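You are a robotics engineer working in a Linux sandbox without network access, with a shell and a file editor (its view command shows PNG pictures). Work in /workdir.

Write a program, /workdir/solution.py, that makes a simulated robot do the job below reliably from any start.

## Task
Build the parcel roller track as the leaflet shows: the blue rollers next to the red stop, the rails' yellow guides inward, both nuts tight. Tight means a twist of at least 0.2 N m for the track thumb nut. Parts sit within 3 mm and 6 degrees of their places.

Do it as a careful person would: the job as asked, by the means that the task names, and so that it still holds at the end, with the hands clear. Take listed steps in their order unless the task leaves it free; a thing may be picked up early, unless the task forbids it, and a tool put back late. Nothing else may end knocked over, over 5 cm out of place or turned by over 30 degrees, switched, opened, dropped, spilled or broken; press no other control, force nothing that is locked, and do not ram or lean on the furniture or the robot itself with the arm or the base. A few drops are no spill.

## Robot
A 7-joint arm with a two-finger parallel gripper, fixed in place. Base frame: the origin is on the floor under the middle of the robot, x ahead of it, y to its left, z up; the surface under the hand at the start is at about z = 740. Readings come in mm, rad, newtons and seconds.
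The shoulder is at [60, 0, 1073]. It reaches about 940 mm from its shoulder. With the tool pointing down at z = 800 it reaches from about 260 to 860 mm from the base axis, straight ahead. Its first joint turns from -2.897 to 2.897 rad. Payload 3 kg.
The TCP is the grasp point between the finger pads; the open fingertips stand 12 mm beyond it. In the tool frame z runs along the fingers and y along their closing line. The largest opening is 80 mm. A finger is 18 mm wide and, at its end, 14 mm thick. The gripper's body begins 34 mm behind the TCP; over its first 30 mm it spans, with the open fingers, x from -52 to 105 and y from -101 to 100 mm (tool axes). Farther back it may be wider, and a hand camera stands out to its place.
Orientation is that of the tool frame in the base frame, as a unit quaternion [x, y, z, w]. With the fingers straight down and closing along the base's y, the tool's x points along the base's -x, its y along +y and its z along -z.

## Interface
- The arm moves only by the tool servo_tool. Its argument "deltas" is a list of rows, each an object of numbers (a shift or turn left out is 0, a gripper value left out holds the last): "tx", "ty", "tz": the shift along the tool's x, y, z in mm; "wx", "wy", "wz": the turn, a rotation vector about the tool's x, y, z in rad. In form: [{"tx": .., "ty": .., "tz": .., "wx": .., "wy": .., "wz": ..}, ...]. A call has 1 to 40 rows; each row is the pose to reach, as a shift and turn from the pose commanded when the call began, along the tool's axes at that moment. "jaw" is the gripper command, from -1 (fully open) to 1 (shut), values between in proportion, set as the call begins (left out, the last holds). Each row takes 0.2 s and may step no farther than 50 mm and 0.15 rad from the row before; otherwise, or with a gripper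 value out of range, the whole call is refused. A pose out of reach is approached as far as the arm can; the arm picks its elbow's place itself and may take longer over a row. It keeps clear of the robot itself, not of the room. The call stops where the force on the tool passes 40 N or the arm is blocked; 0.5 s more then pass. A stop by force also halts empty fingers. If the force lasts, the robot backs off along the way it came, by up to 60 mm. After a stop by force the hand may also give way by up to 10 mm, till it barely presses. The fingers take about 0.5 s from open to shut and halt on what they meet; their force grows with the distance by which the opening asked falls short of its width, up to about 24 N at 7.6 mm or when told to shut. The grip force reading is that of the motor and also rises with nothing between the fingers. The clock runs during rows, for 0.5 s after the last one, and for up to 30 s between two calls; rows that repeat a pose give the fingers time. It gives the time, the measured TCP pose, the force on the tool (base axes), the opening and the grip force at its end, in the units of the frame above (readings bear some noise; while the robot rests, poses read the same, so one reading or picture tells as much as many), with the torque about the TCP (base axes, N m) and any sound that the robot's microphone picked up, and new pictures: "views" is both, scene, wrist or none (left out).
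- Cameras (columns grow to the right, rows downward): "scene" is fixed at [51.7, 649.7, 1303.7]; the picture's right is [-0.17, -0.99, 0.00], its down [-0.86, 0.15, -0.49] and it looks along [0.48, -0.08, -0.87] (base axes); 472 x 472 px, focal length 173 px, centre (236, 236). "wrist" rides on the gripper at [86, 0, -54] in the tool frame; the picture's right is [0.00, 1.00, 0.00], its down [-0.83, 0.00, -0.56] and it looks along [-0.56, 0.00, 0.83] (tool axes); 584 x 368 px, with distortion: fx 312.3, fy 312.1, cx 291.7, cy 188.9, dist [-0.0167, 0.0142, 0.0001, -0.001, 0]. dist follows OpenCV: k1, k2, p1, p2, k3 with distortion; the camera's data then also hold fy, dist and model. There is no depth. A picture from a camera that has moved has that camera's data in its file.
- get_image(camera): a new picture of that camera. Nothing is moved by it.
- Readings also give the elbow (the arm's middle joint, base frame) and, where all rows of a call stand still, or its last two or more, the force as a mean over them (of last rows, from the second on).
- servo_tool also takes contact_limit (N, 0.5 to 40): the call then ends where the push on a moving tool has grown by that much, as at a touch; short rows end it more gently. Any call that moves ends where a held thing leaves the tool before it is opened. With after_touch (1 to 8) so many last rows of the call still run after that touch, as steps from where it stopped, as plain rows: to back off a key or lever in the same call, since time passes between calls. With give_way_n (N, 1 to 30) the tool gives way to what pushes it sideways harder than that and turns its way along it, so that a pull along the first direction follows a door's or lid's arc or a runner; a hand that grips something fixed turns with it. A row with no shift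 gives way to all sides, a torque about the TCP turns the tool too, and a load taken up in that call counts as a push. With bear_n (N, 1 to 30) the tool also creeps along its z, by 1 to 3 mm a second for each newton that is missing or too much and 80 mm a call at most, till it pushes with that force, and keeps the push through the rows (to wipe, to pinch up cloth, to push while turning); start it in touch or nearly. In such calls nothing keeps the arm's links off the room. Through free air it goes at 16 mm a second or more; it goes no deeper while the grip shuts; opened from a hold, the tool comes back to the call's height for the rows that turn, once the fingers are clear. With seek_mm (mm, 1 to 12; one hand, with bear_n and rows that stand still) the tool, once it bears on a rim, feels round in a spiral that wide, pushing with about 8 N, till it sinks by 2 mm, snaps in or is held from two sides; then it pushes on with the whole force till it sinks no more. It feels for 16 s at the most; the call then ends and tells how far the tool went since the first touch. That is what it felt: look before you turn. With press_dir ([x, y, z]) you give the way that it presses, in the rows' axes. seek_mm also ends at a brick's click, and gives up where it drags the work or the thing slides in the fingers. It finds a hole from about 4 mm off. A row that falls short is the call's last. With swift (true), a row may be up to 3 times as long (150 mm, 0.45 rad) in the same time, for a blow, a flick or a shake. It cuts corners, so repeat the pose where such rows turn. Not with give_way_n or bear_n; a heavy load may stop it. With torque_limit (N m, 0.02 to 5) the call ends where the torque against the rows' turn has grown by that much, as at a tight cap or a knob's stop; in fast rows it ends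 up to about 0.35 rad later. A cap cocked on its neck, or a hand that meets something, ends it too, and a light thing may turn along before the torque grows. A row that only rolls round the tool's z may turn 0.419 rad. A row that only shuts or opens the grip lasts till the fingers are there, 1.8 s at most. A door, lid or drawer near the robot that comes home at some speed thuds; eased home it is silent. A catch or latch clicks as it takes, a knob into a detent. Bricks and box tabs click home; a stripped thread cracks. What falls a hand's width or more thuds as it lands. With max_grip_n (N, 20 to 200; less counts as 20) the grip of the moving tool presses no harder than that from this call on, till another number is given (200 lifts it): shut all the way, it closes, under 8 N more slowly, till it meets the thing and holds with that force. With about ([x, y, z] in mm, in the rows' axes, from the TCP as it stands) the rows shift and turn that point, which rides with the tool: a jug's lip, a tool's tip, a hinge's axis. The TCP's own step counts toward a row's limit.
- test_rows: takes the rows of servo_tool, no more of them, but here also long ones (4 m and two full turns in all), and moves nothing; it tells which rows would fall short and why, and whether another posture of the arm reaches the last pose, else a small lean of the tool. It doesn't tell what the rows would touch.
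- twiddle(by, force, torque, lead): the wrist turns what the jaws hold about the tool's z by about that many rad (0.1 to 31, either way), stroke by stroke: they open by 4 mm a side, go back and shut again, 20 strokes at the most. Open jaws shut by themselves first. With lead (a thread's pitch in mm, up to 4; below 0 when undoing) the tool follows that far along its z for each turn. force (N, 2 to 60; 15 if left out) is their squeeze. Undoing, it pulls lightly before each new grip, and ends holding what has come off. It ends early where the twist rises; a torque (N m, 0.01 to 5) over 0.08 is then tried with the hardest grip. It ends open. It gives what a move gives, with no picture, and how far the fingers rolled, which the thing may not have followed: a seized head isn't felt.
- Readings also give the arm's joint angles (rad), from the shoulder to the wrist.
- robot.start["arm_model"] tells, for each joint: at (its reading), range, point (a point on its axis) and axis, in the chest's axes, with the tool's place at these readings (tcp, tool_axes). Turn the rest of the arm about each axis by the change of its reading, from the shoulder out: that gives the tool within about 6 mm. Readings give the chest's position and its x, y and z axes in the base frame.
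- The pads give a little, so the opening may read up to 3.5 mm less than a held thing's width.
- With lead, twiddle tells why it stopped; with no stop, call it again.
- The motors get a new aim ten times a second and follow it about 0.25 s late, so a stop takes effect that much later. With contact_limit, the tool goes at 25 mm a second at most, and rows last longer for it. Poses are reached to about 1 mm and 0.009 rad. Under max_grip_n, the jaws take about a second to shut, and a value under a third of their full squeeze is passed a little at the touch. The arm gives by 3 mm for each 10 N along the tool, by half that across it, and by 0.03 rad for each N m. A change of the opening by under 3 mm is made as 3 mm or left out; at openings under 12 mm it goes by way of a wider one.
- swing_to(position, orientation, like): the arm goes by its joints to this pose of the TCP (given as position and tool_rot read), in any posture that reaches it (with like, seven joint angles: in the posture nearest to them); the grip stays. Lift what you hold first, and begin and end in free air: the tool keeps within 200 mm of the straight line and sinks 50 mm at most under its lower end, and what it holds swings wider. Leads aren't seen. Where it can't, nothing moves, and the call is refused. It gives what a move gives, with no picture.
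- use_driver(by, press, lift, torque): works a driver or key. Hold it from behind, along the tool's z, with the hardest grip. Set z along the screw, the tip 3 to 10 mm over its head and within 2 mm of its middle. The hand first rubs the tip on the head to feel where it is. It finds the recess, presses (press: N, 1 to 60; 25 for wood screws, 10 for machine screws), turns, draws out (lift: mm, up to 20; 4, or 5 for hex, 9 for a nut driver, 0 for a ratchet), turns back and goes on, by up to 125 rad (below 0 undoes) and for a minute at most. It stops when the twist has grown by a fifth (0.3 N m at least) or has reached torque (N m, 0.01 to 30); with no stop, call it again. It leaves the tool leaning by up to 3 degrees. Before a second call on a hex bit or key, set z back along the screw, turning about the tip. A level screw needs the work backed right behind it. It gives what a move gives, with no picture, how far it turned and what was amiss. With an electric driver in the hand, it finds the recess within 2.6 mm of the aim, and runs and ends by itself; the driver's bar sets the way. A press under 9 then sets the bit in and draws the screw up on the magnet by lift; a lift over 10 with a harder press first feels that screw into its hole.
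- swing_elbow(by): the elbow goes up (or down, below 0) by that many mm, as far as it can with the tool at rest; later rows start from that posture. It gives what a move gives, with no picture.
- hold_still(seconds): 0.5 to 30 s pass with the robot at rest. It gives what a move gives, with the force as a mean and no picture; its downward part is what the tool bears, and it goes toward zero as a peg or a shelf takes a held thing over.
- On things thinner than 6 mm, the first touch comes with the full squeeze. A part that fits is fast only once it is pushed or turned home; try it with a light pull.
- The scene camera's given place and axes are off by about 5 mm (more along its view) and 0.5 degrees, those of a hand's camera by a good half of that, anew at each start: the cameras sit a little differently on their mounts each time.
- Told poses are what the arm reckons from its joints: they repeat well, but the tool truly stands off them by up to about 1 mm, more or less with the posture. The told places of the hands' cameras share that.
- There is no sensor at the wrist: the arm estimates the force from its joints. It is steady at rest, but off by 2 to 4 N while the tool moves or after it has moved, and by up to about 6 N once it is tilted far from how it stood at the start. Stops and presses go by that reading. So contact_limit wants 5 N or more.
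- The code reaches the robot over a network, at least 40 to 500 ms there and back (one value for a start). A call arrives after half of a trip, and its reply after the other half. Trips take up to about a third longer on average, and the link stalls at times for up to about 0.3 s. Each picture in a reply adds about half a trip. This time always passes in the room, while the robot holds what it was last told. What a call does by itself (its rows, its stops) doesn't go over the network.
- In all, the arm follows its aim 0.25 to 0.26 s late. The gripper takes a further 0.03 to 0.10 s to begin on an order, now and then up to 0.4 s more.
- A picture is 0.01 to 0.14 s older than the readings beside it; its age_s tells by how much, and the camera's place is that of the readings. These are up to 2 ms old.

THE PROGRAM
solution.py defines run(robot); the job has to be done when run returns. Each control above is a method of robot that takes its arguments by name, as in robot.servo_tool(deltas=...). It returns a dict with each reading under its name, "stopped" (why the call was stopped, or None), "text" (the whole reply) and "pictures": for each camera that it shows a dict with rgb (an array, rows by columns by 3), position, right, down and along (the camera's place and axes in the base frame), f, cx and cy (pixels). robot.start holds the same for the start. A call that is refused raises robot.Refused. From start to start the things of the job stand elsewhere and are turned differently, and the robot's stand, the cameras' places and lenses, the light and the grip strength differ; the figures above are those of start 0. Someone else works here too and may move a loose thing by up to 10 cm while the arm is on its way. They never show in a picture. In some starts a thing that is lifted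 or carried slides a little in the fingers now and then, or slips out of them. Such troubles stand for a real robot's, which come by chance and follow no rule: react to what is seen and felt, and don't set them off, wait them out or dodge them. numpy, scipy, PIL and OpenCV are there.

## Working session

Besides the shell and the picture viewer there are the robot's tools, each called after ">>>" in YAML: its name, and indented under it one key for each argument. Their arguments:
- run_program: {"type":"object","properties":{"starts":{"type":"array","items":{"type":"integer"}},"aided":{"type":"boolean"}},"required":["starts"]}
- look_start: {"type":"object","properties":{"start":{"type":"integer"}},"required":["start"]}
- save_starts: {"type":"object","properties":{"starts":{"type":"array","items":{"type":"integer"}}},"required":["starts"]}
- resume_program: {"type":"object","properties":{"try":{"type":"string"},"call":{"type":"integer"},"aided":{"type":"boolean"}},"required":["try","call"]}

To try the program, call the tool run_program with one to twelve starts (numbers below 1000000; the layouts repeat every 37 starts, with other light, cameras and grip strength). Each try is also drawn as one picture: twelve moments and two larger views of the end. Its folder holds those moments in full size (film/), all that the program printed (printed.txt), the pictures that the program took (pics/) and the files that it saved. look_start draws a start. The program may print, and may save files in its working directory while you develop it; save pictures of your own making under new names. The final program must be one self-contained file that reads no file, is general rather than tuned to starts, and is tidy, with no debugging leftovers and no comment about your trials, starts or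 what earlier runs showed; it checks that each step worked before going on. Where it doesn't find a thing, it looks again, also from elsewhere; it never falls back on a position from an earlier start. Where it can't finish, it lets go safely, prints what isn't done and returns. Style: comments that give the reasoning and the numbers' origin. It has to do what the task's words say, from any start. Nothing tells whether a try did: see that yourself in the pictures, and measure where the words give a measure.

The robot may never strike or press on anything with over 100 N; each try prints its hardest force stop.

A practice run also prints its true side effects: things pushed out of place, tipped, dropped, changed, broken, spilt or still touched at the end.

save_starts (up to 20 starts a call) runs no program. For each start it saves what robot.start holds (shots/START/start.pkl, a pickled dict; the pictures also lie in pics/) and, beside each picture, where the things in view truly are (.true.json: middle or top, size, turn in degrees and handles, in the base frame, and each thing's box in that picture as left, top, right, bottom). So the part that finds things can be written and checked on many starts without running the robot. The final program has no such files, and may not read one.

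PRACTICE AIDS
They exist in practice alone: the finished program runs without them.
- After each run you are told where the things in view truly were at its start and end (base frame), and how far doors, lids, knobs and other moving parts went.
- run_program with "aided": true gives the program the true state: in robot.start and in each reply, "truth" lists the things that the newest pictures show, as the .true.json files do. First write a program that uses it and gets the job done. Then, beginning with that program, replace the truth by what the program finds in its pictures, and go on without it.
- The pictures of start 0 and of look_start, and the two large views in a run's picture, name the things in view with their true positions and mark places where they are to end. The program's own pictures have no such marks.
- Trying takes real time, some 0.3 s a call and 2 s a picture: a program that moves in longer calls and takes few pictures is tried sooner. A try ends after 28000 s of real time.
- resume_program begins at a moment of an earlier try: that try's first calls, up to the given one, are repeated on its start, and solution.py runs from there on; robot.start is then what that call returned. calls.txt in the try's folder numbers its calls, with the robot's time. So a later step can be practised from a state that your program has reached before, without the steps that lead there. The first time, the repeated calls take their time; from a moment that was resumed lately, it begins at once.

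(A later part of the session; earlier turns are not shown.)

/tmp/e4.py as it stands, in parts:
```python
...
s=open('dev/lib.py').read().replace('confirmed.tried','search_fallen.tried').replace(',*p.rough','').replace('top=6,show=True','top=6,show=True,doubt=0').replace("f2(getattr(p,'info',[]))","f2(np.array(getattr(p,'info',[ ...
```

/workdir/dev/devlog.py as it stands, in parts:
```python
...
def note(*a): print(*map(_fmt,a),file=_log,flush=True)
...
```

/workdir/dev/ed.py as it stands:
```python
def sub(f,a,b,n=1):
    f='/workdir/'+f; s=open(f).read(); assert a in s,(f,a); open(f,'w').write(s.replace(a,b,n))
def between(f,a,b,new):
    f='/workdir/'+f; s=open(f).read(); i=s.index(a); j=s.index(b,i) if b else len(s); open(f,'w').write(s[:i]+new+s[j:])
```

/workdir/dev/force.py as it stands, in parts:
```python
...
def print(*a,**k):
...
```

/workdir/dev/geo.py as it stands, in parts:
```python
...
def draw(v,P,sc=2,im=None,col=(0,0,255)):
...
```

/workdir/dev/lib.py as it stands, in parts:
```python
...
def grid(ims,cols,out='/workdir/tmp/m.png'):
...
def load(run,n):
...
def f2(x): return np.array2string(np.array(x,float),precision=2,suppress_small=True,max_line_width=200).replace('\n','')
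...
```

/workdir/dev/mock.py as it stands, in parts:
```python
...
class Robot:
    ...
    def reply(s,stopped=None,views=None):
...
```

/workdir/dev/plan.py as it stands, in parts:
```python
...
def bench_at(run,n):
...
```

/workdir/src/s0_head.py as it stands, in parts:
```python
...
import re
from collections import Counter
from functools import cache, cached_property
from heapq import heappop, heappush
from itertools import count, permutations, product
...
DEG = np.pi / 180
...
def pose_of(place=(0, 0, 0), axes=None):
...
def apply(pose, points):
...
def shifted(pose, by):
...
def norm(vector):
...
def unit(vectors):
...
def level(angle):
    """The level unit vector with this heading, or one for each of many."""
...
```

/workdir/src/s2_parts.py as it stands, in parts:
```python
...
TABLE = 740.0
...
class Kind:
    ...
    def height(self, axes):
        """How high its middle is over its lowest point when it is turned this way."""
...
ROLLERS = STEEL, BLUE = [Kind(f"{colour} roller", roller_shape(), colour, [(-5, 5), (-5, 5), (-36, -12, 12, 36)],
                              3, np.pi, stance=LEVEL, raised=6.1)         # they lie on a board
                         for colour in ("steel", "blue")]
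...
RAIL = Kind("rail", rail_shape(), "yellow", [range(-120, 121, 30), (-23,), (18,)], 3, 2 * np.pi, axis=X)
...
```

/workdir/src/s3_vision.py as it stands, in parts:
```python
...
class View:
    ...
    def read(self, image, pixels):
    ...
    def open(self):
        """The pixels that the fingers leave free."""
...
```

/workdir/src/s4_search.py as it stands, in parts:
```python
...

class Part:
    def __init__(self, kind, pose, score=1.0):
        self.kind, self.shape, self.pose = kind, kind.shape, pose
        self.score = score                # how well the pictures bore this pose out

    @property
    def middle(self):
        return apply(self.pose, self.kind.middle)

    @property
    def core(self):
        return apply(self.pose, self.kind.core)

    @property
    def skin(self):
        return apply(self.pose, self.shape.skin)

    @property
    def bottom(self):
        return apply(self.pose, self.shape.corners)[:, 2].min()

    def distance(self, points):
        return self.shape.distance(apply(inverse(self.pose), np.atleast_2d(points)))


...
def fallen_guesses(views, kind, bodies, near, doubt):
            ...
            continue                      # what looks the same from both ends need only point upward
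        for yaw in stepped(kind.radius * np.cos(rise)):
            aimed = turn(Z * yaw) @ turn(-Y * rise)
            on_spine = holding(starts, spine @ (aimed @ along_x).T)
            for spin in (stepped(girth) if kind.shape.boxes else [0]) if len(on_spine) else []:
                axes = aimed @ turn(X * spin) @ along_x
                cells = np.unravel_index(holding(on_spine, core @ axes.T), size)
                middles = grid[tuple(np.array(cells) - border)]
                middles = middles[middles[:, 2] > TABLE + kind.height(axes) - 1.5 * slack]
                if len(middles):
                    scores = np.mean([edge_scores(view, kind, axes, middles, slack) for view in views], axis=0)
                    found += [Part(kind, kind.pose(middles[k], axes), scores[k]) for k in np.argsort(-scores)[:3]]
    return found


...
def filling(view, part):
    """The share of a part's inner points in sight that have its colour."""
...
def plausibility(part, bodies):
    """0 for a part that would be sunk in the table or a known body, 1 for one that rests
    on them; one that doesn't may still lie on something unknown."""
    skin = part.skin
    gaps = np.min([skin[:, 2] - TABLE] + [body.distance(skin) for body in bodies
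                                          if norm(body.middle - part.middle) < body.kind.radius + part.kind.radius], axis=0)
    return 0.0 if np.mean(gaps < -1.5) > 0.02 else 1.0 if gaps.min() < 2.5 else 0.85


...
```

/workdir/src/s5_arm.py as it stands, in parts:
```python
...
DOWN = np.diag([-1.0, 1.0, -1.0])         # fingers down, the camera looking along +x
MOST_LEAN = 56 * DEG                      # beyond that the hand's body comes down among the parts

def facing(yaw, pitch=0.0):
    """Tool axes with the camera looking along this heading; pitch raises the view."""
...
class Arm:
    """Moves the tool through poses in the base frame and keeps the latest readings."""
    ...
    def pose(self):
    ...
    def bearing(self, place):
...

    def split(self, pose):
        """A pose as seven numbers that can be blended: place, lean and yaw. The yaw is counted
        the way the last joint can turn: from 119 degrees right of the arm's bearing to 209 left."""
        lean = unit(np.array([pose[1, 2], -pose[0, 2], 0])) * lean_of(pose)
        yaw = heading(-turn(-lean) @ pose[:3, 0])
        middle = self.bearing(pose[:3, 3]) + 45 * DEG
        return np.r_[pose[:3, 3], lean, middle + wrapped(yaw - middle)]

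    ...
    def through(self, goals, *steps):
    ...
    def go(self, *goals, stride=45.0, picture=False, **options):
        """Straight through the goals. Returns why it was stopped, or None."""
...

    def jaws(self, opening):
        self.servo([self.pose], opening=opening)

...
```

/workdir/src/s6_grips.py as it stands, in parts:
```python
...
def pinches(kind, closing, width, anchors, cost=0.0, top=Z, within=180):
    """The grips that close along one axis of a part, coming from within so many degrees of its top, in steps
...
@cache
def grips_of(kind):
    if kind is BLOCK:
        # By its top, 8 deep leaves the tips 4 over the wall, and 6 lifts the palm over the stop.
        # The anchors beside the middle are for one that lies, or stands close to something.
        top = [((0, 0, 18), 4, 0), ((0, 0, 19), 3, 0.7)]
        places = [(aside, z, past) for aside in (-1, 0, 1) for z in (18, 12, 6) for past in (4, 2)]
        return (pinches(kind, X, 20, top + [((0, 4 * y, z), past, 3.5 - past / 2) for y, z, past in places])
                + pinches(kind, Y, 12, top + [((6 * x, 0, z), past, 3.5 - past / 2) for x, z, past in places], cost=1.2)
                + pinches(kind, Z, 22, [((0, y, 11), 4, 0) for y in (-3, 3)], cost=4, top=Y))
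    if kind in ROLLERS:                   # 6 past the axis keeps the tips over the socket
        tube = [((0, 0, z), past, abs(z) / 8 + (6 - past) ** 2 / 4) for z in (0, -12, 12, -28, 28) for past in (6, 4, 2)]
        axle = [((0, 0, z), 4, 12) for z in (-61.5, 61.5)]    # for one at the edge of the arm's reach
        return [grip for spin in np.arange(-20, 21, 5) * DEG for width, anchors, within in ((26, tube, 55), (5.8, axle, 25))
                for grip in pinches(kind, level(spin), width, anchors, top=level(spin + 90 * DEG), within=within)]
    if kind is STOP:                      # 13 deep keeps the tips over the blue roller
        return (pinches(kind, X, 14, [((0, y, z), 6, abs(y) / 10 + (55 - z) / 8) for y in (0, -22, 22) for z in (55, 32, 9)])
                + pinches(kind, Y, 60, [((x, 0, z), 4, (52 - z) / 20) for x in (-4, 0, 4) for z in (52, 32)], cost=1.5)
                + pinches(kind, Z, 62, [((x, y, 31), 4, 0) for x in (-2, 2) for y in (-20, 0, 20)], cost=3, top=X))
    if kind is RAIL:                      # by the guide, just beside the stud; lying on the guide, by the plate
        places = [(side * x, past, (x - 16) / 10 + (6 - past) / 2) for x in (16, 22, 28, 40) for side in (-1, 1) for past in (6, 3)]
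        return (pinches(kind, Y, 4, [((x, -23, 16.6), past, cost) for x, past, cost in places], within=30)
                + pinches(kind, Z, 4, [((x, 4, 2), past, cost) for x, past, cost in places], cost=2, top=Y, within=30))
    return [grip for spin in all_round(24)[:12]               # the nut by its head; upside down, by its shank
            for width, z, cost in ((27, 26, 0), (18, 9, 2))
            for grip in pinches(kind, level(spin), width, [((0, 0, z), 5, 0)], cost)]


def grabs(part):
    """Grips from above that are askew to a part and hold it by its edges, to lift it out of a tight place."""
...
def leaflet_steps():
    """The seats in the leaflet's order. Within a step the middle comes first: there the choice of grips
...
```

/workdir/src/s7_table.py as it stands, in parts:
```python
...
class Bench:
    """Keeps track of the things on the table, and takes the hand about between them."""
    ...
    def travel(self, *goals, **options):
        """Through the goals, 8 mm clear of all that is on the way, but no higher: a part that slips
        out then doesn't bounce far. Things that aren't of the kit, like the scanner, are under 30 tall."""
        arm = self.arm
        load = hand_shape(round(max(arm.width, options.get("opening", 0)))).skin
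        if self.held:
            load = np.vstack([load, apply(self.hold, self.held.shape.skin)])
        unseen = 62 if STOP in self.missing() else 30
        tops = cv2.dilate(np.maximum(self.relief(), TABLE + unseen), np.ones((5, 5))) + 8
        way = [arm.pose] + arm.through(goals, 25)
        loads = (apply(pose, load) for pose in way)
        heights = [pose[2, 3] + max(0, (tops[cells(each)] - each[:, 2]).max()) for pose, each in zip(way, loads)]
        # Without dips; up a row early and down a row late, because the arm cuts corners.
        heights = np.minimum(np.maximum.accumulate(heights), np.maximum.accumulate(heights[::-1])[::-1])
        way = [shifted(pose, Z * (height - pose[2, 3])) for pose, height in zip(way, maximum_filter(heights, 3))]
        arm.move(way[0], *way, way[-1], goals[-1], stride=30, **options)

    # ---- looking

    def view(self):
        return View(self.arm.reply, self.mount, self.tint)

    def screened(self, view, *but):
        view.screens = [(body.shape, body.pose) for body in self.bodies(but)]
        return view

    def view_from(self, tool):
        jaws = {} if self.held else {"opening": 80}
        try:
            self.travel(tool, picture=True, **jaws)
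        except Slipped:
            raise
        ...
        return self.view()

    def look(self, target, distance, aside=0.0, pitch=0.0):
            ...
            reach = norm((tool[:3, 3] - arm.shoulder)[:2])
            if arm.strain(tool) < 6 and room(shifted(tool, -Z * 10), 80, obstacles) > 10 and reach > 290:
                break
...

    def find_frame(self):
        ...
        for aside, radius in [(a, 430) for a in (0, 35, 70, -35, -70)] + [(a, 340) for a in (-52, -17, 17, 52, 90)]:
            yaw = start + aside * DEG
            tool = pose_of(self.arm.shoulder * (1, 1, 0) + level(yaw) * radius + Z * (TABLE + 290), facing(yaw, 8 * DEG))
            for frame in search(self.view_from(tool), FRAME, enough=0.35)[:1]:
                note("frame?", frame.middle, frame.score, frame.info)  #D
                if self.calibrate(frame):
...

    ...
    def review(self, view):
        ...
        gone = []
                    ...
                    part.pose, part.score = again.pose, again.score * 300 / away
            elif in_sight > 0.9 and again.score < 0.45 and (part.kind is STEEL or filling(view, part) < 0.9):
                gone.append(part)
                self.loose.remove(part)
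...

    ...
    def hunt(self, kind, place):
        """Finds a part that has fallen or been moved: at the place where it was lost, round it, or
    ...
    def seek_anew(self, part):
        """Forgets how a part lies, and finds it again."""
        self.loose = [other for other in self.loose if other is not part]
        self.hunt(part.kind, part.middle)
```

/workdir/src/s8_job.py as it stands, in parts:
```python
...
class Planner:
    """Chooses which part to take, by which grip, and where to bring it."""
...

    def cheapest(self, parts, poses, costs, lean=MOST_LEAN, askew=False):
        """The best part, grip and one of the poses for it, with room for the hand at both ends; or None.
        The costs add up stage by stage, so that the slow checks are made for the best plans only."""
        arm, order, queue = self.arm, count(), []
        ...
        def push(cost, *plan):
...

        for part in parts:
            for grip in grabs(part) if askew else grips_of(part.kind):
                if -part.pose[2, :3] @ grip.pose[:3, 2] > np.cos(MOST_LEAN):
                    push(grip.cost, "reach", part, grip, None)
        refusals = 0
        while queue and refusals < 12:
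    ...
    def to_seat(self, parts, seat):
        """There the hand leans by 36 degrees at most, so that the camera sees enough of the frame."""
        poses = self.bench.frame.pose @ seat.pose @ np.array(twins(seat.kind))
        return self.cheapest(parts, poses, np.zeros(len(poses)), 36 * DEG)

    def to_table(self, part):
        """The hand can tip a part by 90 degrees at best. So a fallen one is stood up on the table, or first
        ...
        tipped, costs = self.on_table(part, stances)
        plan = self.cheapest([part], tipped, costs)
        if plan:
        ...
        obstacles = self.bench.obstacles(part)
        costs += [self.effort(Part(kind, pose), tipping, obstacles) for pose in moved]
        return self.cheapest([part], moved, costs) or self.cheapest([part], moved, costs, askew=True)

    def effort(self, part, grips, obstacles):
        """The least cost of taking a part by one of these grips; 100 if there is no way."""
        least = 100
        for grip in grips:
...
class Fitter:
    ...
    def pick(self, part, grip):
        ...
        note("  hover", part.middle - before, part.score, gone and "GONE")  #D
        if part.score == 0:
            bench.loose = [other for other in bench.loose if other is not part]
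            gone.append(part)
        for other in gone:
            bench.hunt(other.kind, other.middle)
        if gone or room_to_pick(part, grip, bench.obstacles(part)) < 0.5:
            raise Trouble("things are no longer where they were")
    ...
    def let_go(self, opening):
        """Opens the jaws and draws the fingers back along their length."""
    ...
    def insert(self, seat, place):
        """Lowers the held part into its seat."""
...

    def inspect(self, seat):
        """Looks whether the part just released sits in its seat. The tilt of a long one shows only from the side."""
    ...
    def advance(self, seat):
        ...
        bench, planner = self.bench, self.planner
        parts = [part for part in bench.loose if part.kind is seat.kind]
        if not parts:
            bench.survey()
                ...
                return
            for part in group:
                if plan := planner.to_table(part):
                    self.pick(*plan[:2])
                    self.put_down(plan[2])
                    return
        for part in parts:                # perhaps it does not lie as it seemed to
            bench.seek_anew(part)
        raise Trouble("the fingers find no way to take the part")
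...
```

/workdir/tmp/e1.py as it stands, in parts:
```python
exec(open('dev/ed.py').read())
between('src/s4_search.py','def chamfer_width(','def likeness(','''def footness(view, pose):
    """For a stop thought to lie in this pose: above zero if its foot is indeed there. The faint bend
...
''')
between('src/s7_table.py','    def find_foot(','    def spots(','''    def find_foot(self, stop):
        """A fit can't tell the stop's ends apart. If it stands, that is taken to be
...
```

```bash
cd /workdir; python - <<'E'
exec(open('/workdir/dev/ed.py').read())
sub('s5_arm.py','''    def jaws(self, opening):''','''    def untwist(self):
        """On the way round the base the first and third joints turn against each other, until one of
        them is at its end. With the elbow up and over the shoulder, the arm can undo that on the spot."""
        try:
            self.reply = self.robot.swing_elbow(by=400)
            joints = np.array(self.reply["joint angles"])
            note("  untwist", joints)  #D
            joints[:3], joints[4] = (self.bearing(self.pose[:3, 3]), 0, 0), 0
            self.reply = self.robot.swing_to(position=self.reply["position"], orientation=self.reply["tool_rot"],
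                                             like=joints.tolist())
            note("  untwisted", np.array(self.reply["joint angles"]), self.reply["stopped"])  #D
        except self.robot.Refused as refusal:
            print(f"The arm stays in its posture: {refusal}")

    def jaws(self, opening):''')
sub('s7_table.py','''    # ---- looking
''','''    def limber(self):
        """Mends the arm's posture if its third joint has strayed. The upper arm stands
        upright with the tool 530 out and 40 under the shoulder, which is clear of everything."""
        arm = self.arm
        if abs(arm.reply["joint angles"][2]) > 1 and not self.held:
            yaw = np.clip(arm.bearing(arm.pose[:3, 3]), -90 * DEG, 90 * DEG)
            with suppress(Trouble):
                self.travel(pose_of(arm.shoulder + level(yaw) * 530 - Z * 40, facing(yaw)))
            if arm.pose[2, 3] > TABLE + 250:
                arm.untwist()

    # ---- looking
''')
sub('s7_table.py','''        jaws = {} if self.held else {"opening": 80}
''','''        jaws = {} if self.held else {"opening": 80}
        self.limber()
''')
sub('s7_table.py','''            yaw = start + aside * DEG
            tool''','''            yaw = start + aside * DEG
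            if abs(yaw) > 110 * DEG:      # farther round the arm meets the robot's body
                continue
            tool''')
sub('s0_head.py','from collections import Counter\n','from collections import Counter\nfrom contextlib import suppress\n')
sub('s8_job.py','''        parts = [part for part in bench.loose if part.kind is seat.kind]
''','''        bench.limber()
        parts = [part for part in bench.loose if part.kind is seat.kind]
''')
sub('s4_search.py','''        self.score = score                # how well the pictures bore this pose out
''','''        self.score = score                # how well the pictures bore this pose out
        self.sure = False                 # whether it has been doubted, and found there again
''')
sub('s7_table.py','''            elif in_sight > 0.9 and again.score < 0.45 and (part.kind is STEEL or filling(view, part) < 0.9):
''','''            elif (in_sight > 0.9 and again.score < 0.45 and not part.sure
                  and (part.kind is STEEL or filling(view, part) < 0.9)):
''')
sub('s7_table.py','''        """Forgets how a part lies, and finds it again."""
        self.loose = [other for other in self.loose if other is not part]
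        self.hunt(part.kind, part.middle)
''','''        """Forgets how a part lies, and finds it again. If it turns up just there, it is
        merely hard to see, as in the shade, and one picture no longer counts against it."""
        self.loose = [other for other in self.loose if other is not part]
        self.hunt(part.kind, part.middle)
        for other in self.loose:
            other.sure |= norm(other.middle - part.middle) < 3
''')
sub('s8_job.py','''        if part.score == 0:
            bench.loose = [other for other in bench.loose if other is not part]
            gone.append(part)
        for other in gone:
            bench.hunt(other.kind, other.middle)
''','''        if part.score == 0 and not part.sure and part not in gone:
            gone.insert(0, part)
        for other in gone:
            bench.seek_anew(other)
''')
E
cat > dev/posture.py <<'E'
def run(robot):
    arm=Arm(robot); b=Bench(arm,leaflet_steps())
    def q(t): print(t,np.round(arm.reply['joint angles'],2),np.round(arm.pose[:3,3]),round(arm.reply['time_s']))
    def at(a,r,z): return pose_of(arm.shoulder*(1,1,0)+level(a*DEG)*r+Z*z,facing(a*DEG,8*DEG))
    for trial in ([(92,430,1030),(127,430,1030),(22,430,1030),(20,700,900)],[(0,300,1030),(100,300,950),(60,650,900)],[(100,300,1000),(0,300,950),(20,650,900)]):
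        for p in trial:
            arm.go(at(*p)); q(p)
        b.limber(); q('limber'); print(arm.reply['text'][:300])
E
python dev/mk.py dev/devlog.py dev/posture.py
```

```text
Traceback (most recent call last):
  File "<stdin>", line 2, in <module>
  File "<string>", line 2, in sub
FileNotFoundError: [Errno 2] No such file or directory: '/workdir/s5_arm.py'
```

>>> run_program:
  starts: [35]

```text
start 35: the program crashed; ended at 12 s after 4 calls; force stops 0; side effects: none; picture: runs/027_start35/film.png
truly, at the start (base frame, mm): track frame middle [697.0, 182.0, 769.0], turned -92.0 degrees; bearing block middle [467.0, -34.0, 751.0], turned -102.0 degrees; bearing block middle [472.0, 26.0, 751.0], turned -75.0 degrees; bearing block middle [452.0, -152.0, 751.0], turned -69.0 degrees; bearing block middle [610.0, -113.0, 751.0], turned -99.0 degrees; bearing block middle [625.0, -220.0, 751.0], turned -64.0 degrees; bearing block middle [519.0, -48.0, 751.0], turned -123.0 degrees; bearing block middle [558.0, -130.0, 751.0], turned -125.0 degrees; bearing block middle [522.0, 23.0, 751.0], turned -113.0 degrees; steel roller middle [505.0, 454.0, 759.0], turned 11.0 degrees; steel roller middle [560.0, 466.0, 759.0], turned 11.0 degrees; steel roller middle [670.0, 488.0, 759.0], turned 11.0 degrees; blue brake roller middle [450.0, 443.0, 759.0], turned 11.0 degrees; blue brake roller middle [615.0, 477.0, 759.0], turned 11.0 degrees; guide rail middle [419.0, 135.0, 751.0], turned -90.0 degrees; guide rail middle [524.0, 193.0, 751.0], turned -90.0 degrees
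truly, at the end (base frame, mm): track frame middle [697.0, 182.0, 769.0], turned -92.0 degrees; bearing block middle [452.0, -152.0, 751.0], turned -69.0 degrees; bearing block middle [625.0, -220.0, 751.0], turned -64.0 degrees; steel roller middle [505.0, 454.0, 759.0], turned 11.0 degrees; steel roller middle [560.0, 466.0, 759.0], turned 11.0 degrees; steel roller middle [670.0, 488.0, 759.0], turned 11.0 degrees; blue brake roller middle [450.0, 443.0, 759.0], turned 11.0 degrees; blue brake roller middle [615.0, 477.0, 759.0], turned 11.0 degrees; guide rail middle [419.0, 135.0, 751.0], turned -90.0 degrees; guide rail middle [524.0, 193.0, 751.0], turned -90.0 degrees; red end stop middle [647.0, -137.0, 771.0], turned -6.0 degrees; track thumb nut middle [784.0, -20.0, 756.0], turned -105.0 degrees; track thumb nut middle [678.0, -54.0, 756.0], turned -87.0 degrees; track leaflet middle [920.0, 254.0, 873.0], turned -95.0 degrees; ribbed board middle [560.0, 466.0, 745.0], turned -79.0 degrees
(92, 430, 1030) [ 1.53 -0.38  0.08  2.62  0.04  0.76 -0.03] [  45.  429. 1031.] 3
(127, 430, 1030) [ 2.85 -0.57 -0.78  2.63 -0.53  0.87  0.4 ] [-138.  365. 1030.] 7
(22, 430, 1030) [ 1.57 -0.84 -1.11  2.54 -0.88  1.09  0.65] [ 459.  160. 1030.] 10
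(20, 700, 900) [ 2.65 -0.98 -2.06  1.64 -1.03  1.01  0.54] [718. 239. 900.] 12
Traceback (most recent call last):
  File "solution.py", line 2008, in run
    b.limber(); q('limber'); print(arm.reply['text'][:300])
    ^^^^^^^^
AttributeError: 'Bench' object has no attribute 'limber'
```

```bash
cd /workdir; cat dev/ed.py; python - <<'E'
exec(open('/workdir/dev/ed.py').read())
sub('src/s5_arm.py','''    def jaws(self, opening):''','''    def untwist(self):
        """On the way round the base the first and third joints turn against each other, until one of
        them is at its end. With the elbow up and over the shoulder, the arm can undo that on the spot."""
        try:
            self.reply = self.robot.swing_elbow(by=400)
            joints = np.array(self.reply["joint angles"])
            note("  untwist", joints)  #D
            joints[:3], joints[4] = (self.bearing(self.pose[:3, 3]), 0, 0), 0
            self.reply = self.robot.swing_to(position=self.reply["position"], orientation=self.reply["tool_rot"],
                                             like=joints.tolist())
            note("  untwisted", np.array(self.reply["joint angles"]), self.reply["stopped"])  #D
        except self.robot.Refused as refusal:
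            print(f"The arm stays in its posture: {refusal}")

    def jaws(self, opening):''')
sub('src/s7_table.py','''    # ---- looking
''','''    def limber(self):
        """Mends the arm's posture if its third joint has strayed. The upper arm stands
        upright with the tool 530 out and 40 under the shoulder, which is clear of everything."""
        arm = self.arm
        if abs(arm.reply["joint angles"][2]) > 1 and not self.held:
            yaw = np.clip(arm.bearing(arm.pose[:3, 3]), -90 * DEG, 90 * DEG)
            with suppress(Trouble):
                self.travel(pose_of(arm.shoulder + level(yaw) * 530 - Z * 40, facing(yaw)))
            if arm.pose[2, 3] > TABLE + 250:
                arm.untwist()

    # ---- looking
''')
sub('src/s7_table.py','''        jaws = {} if self.held else {"opening": 80}
''','''        jaws = {} if self.held else {"opening": 80}
        self.limber()
''')
sub('src/s7_table.py','''            yaw = start + aside * DEG
            tool''','''            yaw = start + aside * DEG
            if abs(yaw) > 110 * DEG:      # farther round the arm meets the robot's body
                continue
            tool''')
sub('src/s0_head.py','from collections import Counter\n','from collections import Counter\nfrom contextlib import suppress\n')
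sub('src/s8_job.py','''        parts = [part for part in bench.loose if part.kind is seat.kind]
''','''        bench.limber()
        parts = [part for part in bench.loose if part.kind is seat.kind]
''')
sub('src/s4_search.py','''        self.score = score                # how well the pictures bore this pose out
''','''        self.score = score                # how well the pictures bore this pose out
        self.sure = False                 # whether it has been doubted, and found there again
''')
sub('src/s7_table.py','''            elif in_sight > 0.9 and again.score < 0.45 and (part.kind is STEEL or filling(view, part) < 0.9):
''','''            elif (in_sight > 0.9 and again.score < 0.45 and not part.sure
                  and (part.kind is STEEL or filling(view, part) < 0.9)):
''')
sub('src/s7_table.py','''        """Forgets how a part lies, and finds it again."""
        self.loose = [other for other in self.loose if other is not part]
        self.hunt(part.kind, part.middle)
''','''        """Forgets how a part lies, and finds it again. If it turns up just there, it is
        merely hard to see, as in the shade, and one picture no longer counts against it."""
        self.loose = [other for other in self.loose if other is not part]
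        self.hunt(part.kind, part.middle)
        for other in self.loose:
            other.sure |= norm(other.middle - part.middle) < 3
''')
sub('src/s8_job.py','''        if part.score == 0:
            bench.loose = [other for other in bench.loose if other is not part]
            gone.append(part)
        for other in gone:
            bench.hunt(other.kind, other.middle)
''','''        if part.score == 0 and not part.sure and part not in gone:
            gone.insert(0, part)
        for other in gone:
            bench.seek_anew(other)
''')
E
python dev/mk.py dev/devlog.py dev/posture.py; grep -c limber solution.py
```

```text
def sub(f,a,b,n=1):
    f='/workdir/'+f; s=open(f).read(); assert a in s,(f,a); open(f,'w').write(s.replace(a,b,n))
def between(f,a,b,new):
    f='/workdir/'+f; s=open(f).read(); i=s.index(a); j=s.index(b,i) if b else len(s); open(f,'w').write(s[:i]+new+s[j:])
4
```

>>> run_program:
  starts: [35]

```text
start 35: the program ran to its end; ended at 49 s after 19 calls; force stops 0; side effects: none; picture: runs/028_start35/film.png
truly, at the start (base frame, mm): track frame middle [697.0, 182.0, 769.0], turned -92.0 degrees; bearing block middle [467.0, -34.0, 751.0], turned -102.0 degrees; bearing block middle [472.0, 26.0, 751.0], turned -75.0 degrees; bearing block middle [452.0, -152.0, 751.0], turned -69.0 degrees; bearing block middle [610.0, -113.0, 751.0], turned -99.0 degrees; bearing block middle [625.0, -220.0, 751.0], turned -64.0 degrees; bearing block middle [519.0, -48.0, 751.0], turned -123.0 degrees; bearing block middle [558.0, -130.0, 751.0], turned -125.0 degrees; bearing block middle [522.0, 23.0, 751.0], turned -113.0 degrees; steel roller middle [505.0, 454.0, 759.0], turned 11.0 degrees; steel roller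 middle [560.0, 466.0, 759.0], turned 11.0 degrees; steel roller middle [670.0, 488.0, 759.0], turned 11.0 degrees; blue brake roller middle [450.0, 443.0, 759.0], turned 11.0 degrees; blue brake roller middle [615.0, 477.0, 759.0], turned 11.0 degrees; guide rail middle [419.0, 135.0, 751.0], turned -90.0 degrees; guide rail middle [524.0, 193.0, 751.0], turned -90.0 degrees
truly, at the end (base frame, mm): track frame middle [697.0, 182.0, 769.0], turned -92.0 degrees; bearing block middle [452.0, -152.0, 751.0], turned -69.0 degrees; bearing block middle [625.0, -220.0, 751.0], turned -64.0 degrees; steel roller middle [505.0, 454.0, 759.0], turned 11.0 degrees; steel roller middle [560.0, 466.0, 759.0], turned 11.0 degrees; steel roller middle [670.0, 488.0, 759.0], turned 11.0 degrees; blue brake roller middle [450.0, 443.0, 759.0], turned 11.0 degrees; blue brake roller middle [615.0, 477.0, 759.0], turned 11.0 degrees; guide rail middle [419.0, 135.0, 751.0], turned -90.0 degrees; guide rail middle [524.0, 193.0, 751.0], turned -90.0 degrees; red end stop middle [647.0, -137.0, 771.0], turned -6.0 degrees; track thumb nut middle [784.0, -20.0, 756.0], turned -105.0 degrees; track thumb nut middle [678.0, -54.0, 756.0], turned -87.0 degrees
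(92, 430, 1030) [ 1.52 -0.37  0.08  2.61  0.04  0.76 -0.04] [  45.  429. 1030.] 3
(127, 430, 1030) [ 2.85 -0.57 -0.78  2.63 -0.54  0.87  0.41] [-138.  365. 1030.] 7
(22, 430, 1030) [ 1.57 -0.84 -1.11  2.54 -0.88  1.08  0.65] [ 459.  162. 1028.] 10
(20, 700, 900) [ 2.65 -0.98 -2.07  1.64 -1.02  1.01  0.54] [718. 240. 900.] 12
limber [ 0.66 -0.01 -0.31  2.19 -0.01  0.96  0.  ] [ 557.  181. 1032.] 20
time_s: 20.4
position: [556.7, 180.6, 1031.6]
tool_rot: [-0.174, 0.985, -0.002, 0.0]
contact_force: [0.2, -0.6, -1.1]
moment: [0.21, 0.17, -0.1]
width: 80.0
grasp_force: 0.1
joint angles: [0.663, -0.014, -0.314, 2.19, -0.009, 0.965, 0.005]
elbow: [133.9, 26.1, 1390.1]
chest position: [-0.0, -0.1, 10
(0, 300, 1030) [ 0.3  -0.92 -0.33  2.96 -0.34  0.96  0.26] [ 360.    0. 1028.] 22
(100, 300, 950) [ 1.07 -1.57 -0.83  3.04 -0.91  1.56  0.65] [ 291.   57. 1014.] 24
(60, 650, 900) [ 2.86 -1.35 -1.58  2.08 -1.48  1.37  0.85] [371. 492. 916.] 27
limber [ 1.23 -0.01 -0.23  2.19 -0.01  0.96  0.01] [ 344.  448. 1032.] 35
time_s: 35.3
position: [344.3, 448.2, 1032.4]
tool_rot: [-0.479, 0.878, -0.002, 0.003]
contact_force: [0.5, -0.8, -1.1]
moment: [-0.03, 0.25, -0.01]
width: 80.0
grasp_force: 0.0
joint angles: [1.234, -0.01, -0.227, 2.187, -0.009, 0.962, 0.012]
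elbow: [103.1, 66.9, 1390.0]
chest position: [-0.0, -0.1
(100, 300, 1000) [ 1.67 -0.85  0.09  3.02  0.1   0.82 -0.08] [   8.  293. 1001.] 38
(0, 300, 950) [ 2.5  -1.72 -1.    3.04 -1.1   1.7   0.94] [ 68. 246. 992.] 40
(20, 650, 900) [ 2.36 -1.72 -1.03  3.03 -1.12  1.7   0.86] [105. 245. 988.] 41
limber [ 1.63 -0.02 -0.24  2.19 -0.01  0.96  0.01] [ 154.  521. 1034.] 49
time_s: 49.0
position: [153.8, 521.3, 1033.8]
tool_rot: [-0.643, 0.766, -0.002, 0.004]
contact_force: [-0.7, -2.7, -0.5]
moment: [0.33, 0.12, -0.01]
width: 80.0
grasp_force: 0.1
joint angles: [1.632, -0.016, -0.236, 2.189, -0.014, 0.965, 0.007]
elbow: [75.0, 76.2, 1389.9]
chest position: [-0.0, -0.2
```

```bash
cd /workdir; python - <<'E'
exec(open('/workdir/dev/ed.py').read())
sub('src/s7_table.py','''        way = [arm.pose] + arm.through(goals, 25)
''','''        way = [arm.pose] + [arm.within_reach(pose) for pose in arm.through(goals, 25)]
''')
sub('src/s5_arm.py','''    def split(self, pose):''','''    def within_reach(self, pose):
        """The pose, moved outward if the arm would have to fold up for it."""
        outward = (pose[:3, 3] - self.shoulder) * (1, 1, 0)
        return shifted(pose, unit(outward) * max(0, NEAREST - norm(outward)))

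    def split(self, pose):''')
sub('src/s5_arm.py','''MOST_LEAN = 56''','''NEAREST = 290.0                           # the elbow is at its end with the tool about 240 from the shoulder's axis
MOST_LEAN = 56''')
sub('src/s7_table.py','> 10 and reach > 290:','> 10 and reach > NEAREST:')
E
grep -n "near rail" -A12 runs/026_start32/log.txt | cut -c1-170 | head -30
cat > tmp/t7.py <<'E'
exec(open('/workdir/dev/lib.py').read())
vs,f=hunt('026_start32',(103,104,105),RAIL,show=False)
grid([v.rgb[:,:,::-1].astype('u1') for v in vs]+[load('026_start32',n).rgb[:,:,::-1].astype('u1') for n in (106,107,108)],3)
E
python tmp/t7.py
```

```text
243:near rail 716.00 141
244-  plan cost 4.88 [-20.19 -247.48 17.78] -> [-0.00 -80.00 42.00] width 4 leans (5 5) yaws (60 -116) room 9.84 4.34 142
245-   test_rows every row is in reach
246-[p99]  hover [-0.13 0.07 0.00] 1.95 ()
247-  shut None 3.60 [-0.41 0.31 0.74]
248-  FORCED rail
249-  DROP rail [-8.53 -182.95 81.33]
250-[p100][p101][p102]  hunt rail 0 [-8.53 -182.95 19.78] 142
251-[p103][p104][p105]  hunt rail 1 [-8.53 -182.95 19.78] 150
252-[p106][p107][p108]  hunt rail 2 [-88.64 -56.13 19.78] 171
253-[p109][p110][p111]  hunt rail 3 [-158.41 -188.92 19.78] 179
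254-[p112][p113][p114]  hunt rail 4 [-78.31 -315.74 19.78] 191
255-[p115][p116][p117]  hunt rail 5 [71.57 -309.77 19.78] 204
--
1127:  GAVEUP near rail: too many tries
1128:NOT DONE near rail: too many tries
780 starts 10.1 s
--
[  -4.14 -182.62   36.75] up [ 0.19 -0.76 -0.62] [0.41] [0.36 0.53 0.34] [255, 255, 266]
[  -2.81 -186.03   36.21] up [ 0.19 -0.76 -0.62] [0.41] [0.42 0.53 0.28] [255, 255, 266]
```

View /workdir/tmp/m.png

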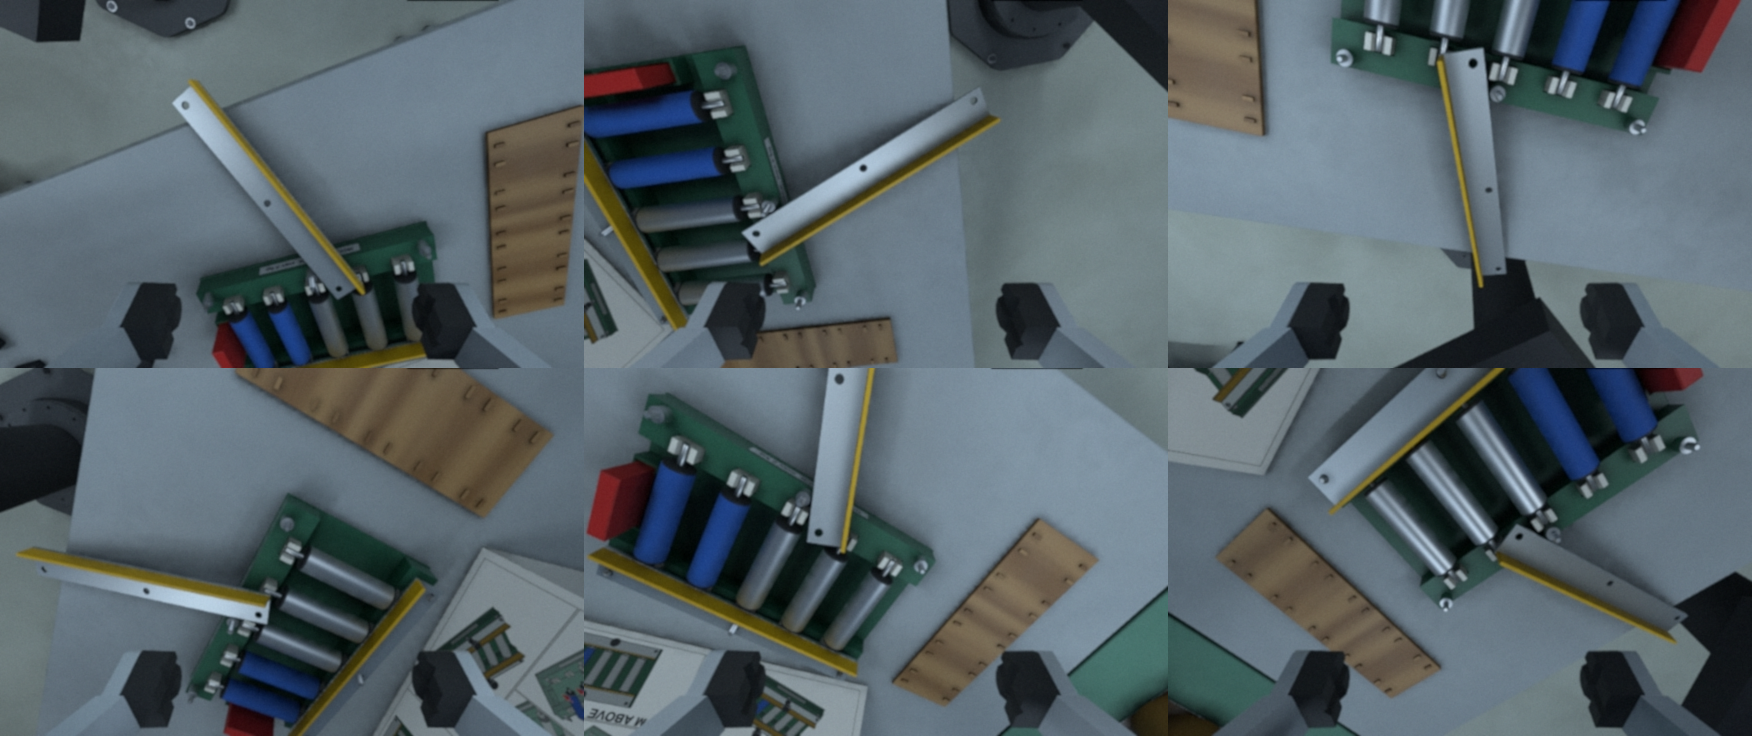

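```bash
cd /workdir; python - <<'E'
exec(open('/workdir/dev/ed.py').read())
sub('src/s4_search.py','''                middles = middles[middles[:, 2] > TABLE + kind.height(axes) - 1.5 * slack]
''','''                dip = max(0, kind.radius - SUPPORTED) * abs(np.sin(rise))
                middles = middles[middles[:, 2] > TABLE + kind.height(axes) - dip - 1.5 * slack]
''')
sub('src/s4_search.py','''    gaps = np.min([skin[:, 2] - TABLE] + [body.distance(skin) for body in bodies
                                          if norm(body.middle - part.middle) < body.kind.radius + part.kind.radius], axis=0)
''','''    over = np.where(np.linalg.norm(skin - part.middle, axis=1) < SUPPORTED, skin[:, 2] - TABLE, np.abs(skin[:, 2] - TABLE))
    gaps = np.min([over] + [body.distance(skin) for body in bodies
                            if norm(body.middle - part.middle) < body.kind.radius + part.kind.radius], axis=0)
''')
sub('src/s4_search.py','''class Part:''','''SUPPORTED = 70.0                          # farther from its middle, a part may hang over the table's edge


class Part:''')
E
cat > tmp/t7.py <<'E'
exec(open('/workdir/dev/plan.py').read())
hunt('026_start32',(100,101,102),RAIL,show=False,top=2)
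vs,f=hunt('026_start32',(103,104,105),RAIL,doubt=1,top=2)
b=bench_at('026_start32',105); pl=Planner(b.arm,b)
note=lambda *a: print(*[f2(x) if isinstance(x,np.ndarray) else x for x in a])
b.loose.append(f[0]); pl.to_seat([f[0]],[s for s in b.seats if s.name=='near rail'][0])
E
python tmp/t7.py
```

```text
681 starts 12.2 s
[  -1.84 -186.31   35.77] up [-0.19  0.07  0.98] [0.84] [0.91 0.82 0.79] [255, 325, 326]
--
[  -1.84 -186.31   35.77] up [-0.19  0.07  0.98] [0.84] [0.91 0.82 0.79] [255, 325, 326]
[  -1.84 -186.31   35.77] up [-0.19  0.07  0.98] [0.84] [0.91 0.82 0.79] [255, 325, 326]
891 starts 23.1 s
[  -2.09 -186.41   36.32] up [-0.19  0.06  0.98] [0.83] [0.77 0.95 0.77] [257, 326, 329]
--
[  -2.09 -186.41   36.32] up [-0.19  0.06  0.98] [0.83] [0.77 0.95 0.77] [257, 326, 329]
[  -2.09 -186.41   36.31] up [-0.19  0.06  0.98] [0.83] [0.76 0.95 0.77] [257, 326, 329]
  plan cost 3.33 [  -2.09 -186.41   36.32] -> [ -0. -80.  42.] width 4 leans [4, 10] yaws [172, 64] room 12.0 3.9865462776255445 42
```

```bash
cd /workdir; grep -n "^steel roller at -100" -A14 runs/026_start11/log.txt | cut -c1-200; grep -n "^steel roller at -100" -A10 runs/025_start11/log.txt | cut -c1-200; cat tmp/t3.py; python - <<'E'
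import json,glob,numpy as np
for s in range(37):
    t=json.load(open(f'shots/{s}/pics/000_scene.true.json'))['things']
    r=[(round(np.hypot(x['centre'][0]-60,x['centre'][1])),x['name'].split()[0], round((x['yaw']-np.degrees(np.arctan2(x['centre'][1],x['centre'][0]-60))+90)%180-90)) for x in t if any(k in x['name'] for k in('roller','block','nut','stop','rail'))]
    r.sort(reverse=True); 
    if r and r[0][0]>790: print(s,r[:3])
E
```

```text
211:steel roller at -100 699.10 143
212-  plan cost 21.32 [-308.73 15.37 18.89] -> [291.13 -140.05 12.59] width 5.80 leans (21 11) yaws (66 -67) room 1.51 4.55 145
213-   test_rows every row is in reach
214-[p90]  hover [-0.11 -0.97 0.00] 1.11 ()
215-  shut None 4.70 [0.04 0.49 -0.62]
216-   stop: stopped in row 4: the held thing left the tool; the commanded pose is  ()
217-  DROP steel roller [-298.95 13.94 52.06]
218-[p91][p92][p93]  hunt steel roller 0 [-298.95 13.94 19.79] 146
219-[p94][p95][p96]  hunt steel roller 1 [-298.95 13.94 19.79] 152
220-[p97][p98][p99]  hunt steel roller 4 [-335.33 -131.58 19.79] 170
221-[p100][p101][p102]  hunt steel roller 5 [-191.11 -90.33 19.79] 175
222-[p103][p104][p105]  hunt steel roller 6 [-154.73 55.19 19.79] 181
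223-[p106][p107][p108]  hunt steel roller 8 [253.72 92.35 0.00] 187
224-[p109][p110][p111]  hunt steel roller 9 [233.83 -135.00 0.00] 189
225-[p112][p113][p114]  hunt steel roller 10 [-0.00 -270.00 0.00] 194
238:steel roller at -100 837.90 193
239-  GAVEUP no grip
240-blue roller at 50 837.90 232
241-  plan cost 1.20 [-226.26 -193.02 19.00] -> [50.00 0.00 37.00] width 26 leans (0 0) yaws (57 -25) room 7.00 6.00 237
242-[p103]  hover [-0.28 -0.67 0.00] 1.85 ()
243-  shut None 25.00 [-0.10 0.38 -0.10]
244-[p104]  in hand [0.05 -0.02 1.07] [-0.01 -0.69 -0.11] 0.59
245-  frame [-0.10 0.16 0.03] 0.00 0.90 131
246-  press 2.45 [0.90 1.20 5.00]
247-  down [0.45 0.50 1.25] [-0.10 1.40 2.30]
248-[p105][p106]  inspect 0.78 ((0.84 1.35 0.01 1.00) (0.72 1.35 0.01 0.93))
exec(open('/workdir/dev/plan.py').read())
b=bench_at('025_start11',102); arm=b.arm; p=[x for x in b.loose if x.kind is STEEL][0]; ob=b.obstacles(p)
for q in b.loose:
    if q.kind in ROLLERS: print(q.kind.name,f2(q.middle),f2(b.local(q.middle)),norm((q.middle-arm.shoulder)[:2]),(heading(q.pose[:3,2])-arm.bearing(q.middle))/DEG)
def stretch(pose):
    o=pose[:3,3]-207*pose[:3,2]-arm.shoulder; return norm(o-88*unit(o-(o@pose[:3,2])*pose[:3,2]))
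R=[]
for g in grips_of(STEEL):
    t=p.pose@g.pose
    if stretch(t)<722 and lean_of(t)<56*DEG: R.append((stretch(t),lean_of(t)/DEG,np.arcsin(t[2,1])/DEG,g.pose[2,3],g.cost,arm.strain(t),room(t,g.opening,ob),room_to_pick(p,g,ob),(arm.split(t)[6]-arm.bearing(p.middle))/DEG))
R=np.array(R); print(len(R)); np.set_printoptions(precision=1,suppress=True,linewidth=200)
R=R[(R[:,7]>-2.5)]; print(R[np.argsort(R[:,0])][:30])
ims=[overlay(load('025_start11',n),[],1) for n in (9,10,96,99)]
grid(ims,2)
0 [(849, 'steel', -37), (805, 'blue', -39), (763, 'steel', -42)]
1 [(864, 'steel', -46), (827, 'blue', -49), (791, 'steel', -52)]
2 [(819, 'steel', -29), (771, 'blue', -31), (724, 'steel', -34)]
3 [(815, 'steel', -42), (773, 'blue', -45), (735, 'steel', -48)]
9 [(794, 'steel', -42), (753, 'blue', -44), (714, 'steel', -47)]
10 [(835, 'steel', -49), (800, 'blue', -52), (767, 'steel', -55)]
11 [(873, 'steel', -25), (823, 'blue', -27), (774, 'steel', -28)]
12 [(823, 'steel', -47), (785, 'blue', -50), (750, 'steel', -53)]
13 [(814, 'steel', -39), (771, 'blue', -42), (730, 'steel', -45)]
14 [(814, 'steel', -35), (769, 'blue', -38), (724, 'steel', -40)]
15 [(840, 'steel', -25), (790, 'blue', -27), (739, 'steel', -29)]
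16 [(858, 'steel', -33), (812, 'blue', -35), (766, 'steel', -37)]
17 [(864, 'steel', -28), (814, 'blue', -30), (767, 'steel', -33)]
19 [(804, 'steel', -31), (757, 'blue', -34), (711, 'steel', -36)]
20 [(824, 'steel', -33), (777, 'blue', -35), (732, 'steel', -38)]
21 [(866, 'steel', -38), (822, 'blue', -40), (780, 'steel', -43)]
22 [(850, 'steel', -19), (798, 'blue', -20), (745, 'steel', -22)]
23 [(841, 'steel', -28), (791, 'blue', -30), (743, 'steel', -32)]
24 [(837, 'steel', -27), (787, 'blue', -28), (738, 'steel', -30)]
25 [(832, 'steel', -41), (791, 'blue', -44), (753, 'steel', -47)]
26 [(818, 'steel', -61), (791, 'blue', -64), (769, 'steel', -68)]
27 [(832, 'steel', -26), (783, 'blue', -28), (733, 'steel', -30)]
28 [(850, 'steel', -36), (805, 'blue', -38), (761, 'steel', -41)]
30 [(831, 'steel', -46), (793, 'blue', -49), (757, 'steel', -52)]
31 [(795, 'steel', -58), (768, 'blue', -62), (743, 'steel', -66)]
32 [(848, 'steel', -37), (804, 'blue', -40), (762, 'steel', -42)]
33 [(806, 'steel', -42), (765, 'blue', -44), (726, 'steel', -47)]
36 [(828, 'steel', -24), (777, 'blue', -25), (727, 'steel', -27)]
```

```bash
cd /workdir; python - <<'E'
exec(open('/workdir/dev/ed.py').read())
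sub('src/s6_grips.py','''        axle = [((0, 0, z), 4, 12) for z in (-61.5, 61.5)]    # for one at the edge of the arm's reach
        return [grip for spin in np.arange(-20, 21, 5) * DEG for width, anchors, within in ((26, tube, 55), (5.8, axle, 25))
                for grip in pinches(kind, level(spin), width, anchors, top=level(spin + 90 * DEG), within=within)]
''','''        return roller_pinches(kind, 26, tube, 55)
''')
sub('src/s6_grips.py','''@cache
def grips_of(kind):''','''def roller_pinches(kind, width, anchors, within):
    return [grip for spin in np.arange(-20, 21, 5) * DEG
            for grip in pinches(kind, level(spin), width, anchors, top=level(spin + 90 * DEG), within=within)]


@cache
def grips_of(kind):''')
sub('src/s8_job.py','''    def cheapest(self, parts, poses, costs, lean=MOST_LEAN, askew=False):
        """The best part, grip and one of the poses for it, with room for the hand at both ends; or None.
        The costs add up stage by stage, so that the slow checks are made for the best plans only."""''','''    def cheapest(self, parts, grips, poses, costs, lean=MOST_LEAN):
        """The best of the parts, of the grips and of the poses to bring it to, with room for the hand at both
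        ends; or None. The costs add up stage by stage, so that the slow checks are made for the best plans only."""''')
sub('src/s8_job.py','''        for part in parts:
            for grip in grabs(part) if askew else grips_of(part.kind):
                if -part.pose[2, :3] @ grip.pose[:3, 2] > np.cos(MOST_LEAN):
                    push(grip.cost, "reach", part, grip, None)
''','''        for part, grip in product(parts, grips):
            if -part.pose[2, :3] @ grip.pose[:3, 2] > np.cos(MOST_LEAN):
                push(grip.cost, "reach", part, grip, None)
''')
sub('src/s8_job.py','return self.cheapest(parts, poses, np.zeros(len(poses)), 36 * DEG)\n','''return self.cheapest(parts, grips_of(seat.kind), poses, np.zeros(len(poses)), 36 * DEG)

    def to_draw(self, part):
        """A roller whose tube is out of reach is drawn out lengthwise by its axle.
        It can't be lifted that way, so its middle has to stay on the board, which is 100 wide."""
        kind, obstacles = part.kind, self.bench.obstacles(part)
        if kind not in ROLLERS or self.effort(part, grips_of(kind), obstacles) < np.inf:
            return None
        poses = np.array([part.pose @ pose_of(Z * way) for way in (-38, 38)])
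        costs = [self.effort(Part(kind, pose), grips_of(kind), obstacles) for pose in poses]
        return self.cheapest([part], roller_pinches(kind, 5.8, [((0, 0, z), 4, 0) for z in (-61.5, 61.5)], 25), poses, costs)
''')
sub('src/s8_job.py','plan = self.cheapest([part], tipped, costs)','plan = self.cheapest([part], grips_of(kind), tipped, costs)')
sub('src/s8_job.py','''        costs += [self.effort(Part(kind, pose), tipping, obstacles) for pose in moved]
        return self.cheapest([part], moved, costs) or self.cheapest([part], moved, costs, askew=True)
''','''        costs += [min(100, self.effort(Part(kind, pose), tipping, obstacles)) for pose in moved]
        return self.cheapest([part], grips_of(kind), moved, costs) or self.cheapest([part], grabs(part), moved, costs)
''')
sub('src/s8_job.py','''grips; 100 if there is no way."""
        least = 100''','''grips."""
        least = np.inf''')
sub('src/s8_job.py','''            for part in group:
                if plan := planner.to_table(part):
''','''            for part in group:
                if plan := planner.to_draw(part):
                    self.pick(*plan[:2])
                    self.draw(plan[2])
                    return
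                if plan := planner.to_table(part):
''')
sub('src/s8_job.py','''    def inspect(self, seat):''','''    def draw(self, target):
        """Slides the held part along, and looks where it lies."""
        part = self.bench.held
        self.arm.go(target @ self.grip.pose, stride=5, contact_limit=10)
        self.let_go(self.grip.opening)
        self.bench.hunt(part.kind, apply(target, part.kind.middle))

    def inspect(self, seat):''')
E
cat > tmp/t8.py <<'E'
exec(open('/workdir/dev/plan.py').read())
b=bench_at('026_start11',89); pl=Planner(b.arm,b)
note=lambda *a: print(*[f2(x) if isinstance(x,np.ndarray) else x for x in a])
p=[x for x in b.loose if x.kind is STEEL]; seat=[s for s in b.seats if s.kind is STEEL and not s.part][0]
print(len(p),pl.to_seat(p,seat)); plan=pl.to_draw(p[0]); p[0].pose=plan[2]; pl.to_seat(p,seat)
E
python tmp/t8.py
```

```text
1 None
  plan cost 19.46 [-308.73   15.37   18.89] -> [-273.29   29.08   18.89] width 5.8 leans [21, 21] yaws [66, 68] room 1.50702336030065 7.607023360300673 5
   test_rows 
  plan cost 13.51 [-273.29   29.08   18.89] -> [-50.   0.  37.] width 26 leans [18, 10] yaws [68, -32] room 1.6939353037760156 6.645199259073252 6
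   test_rows 
```

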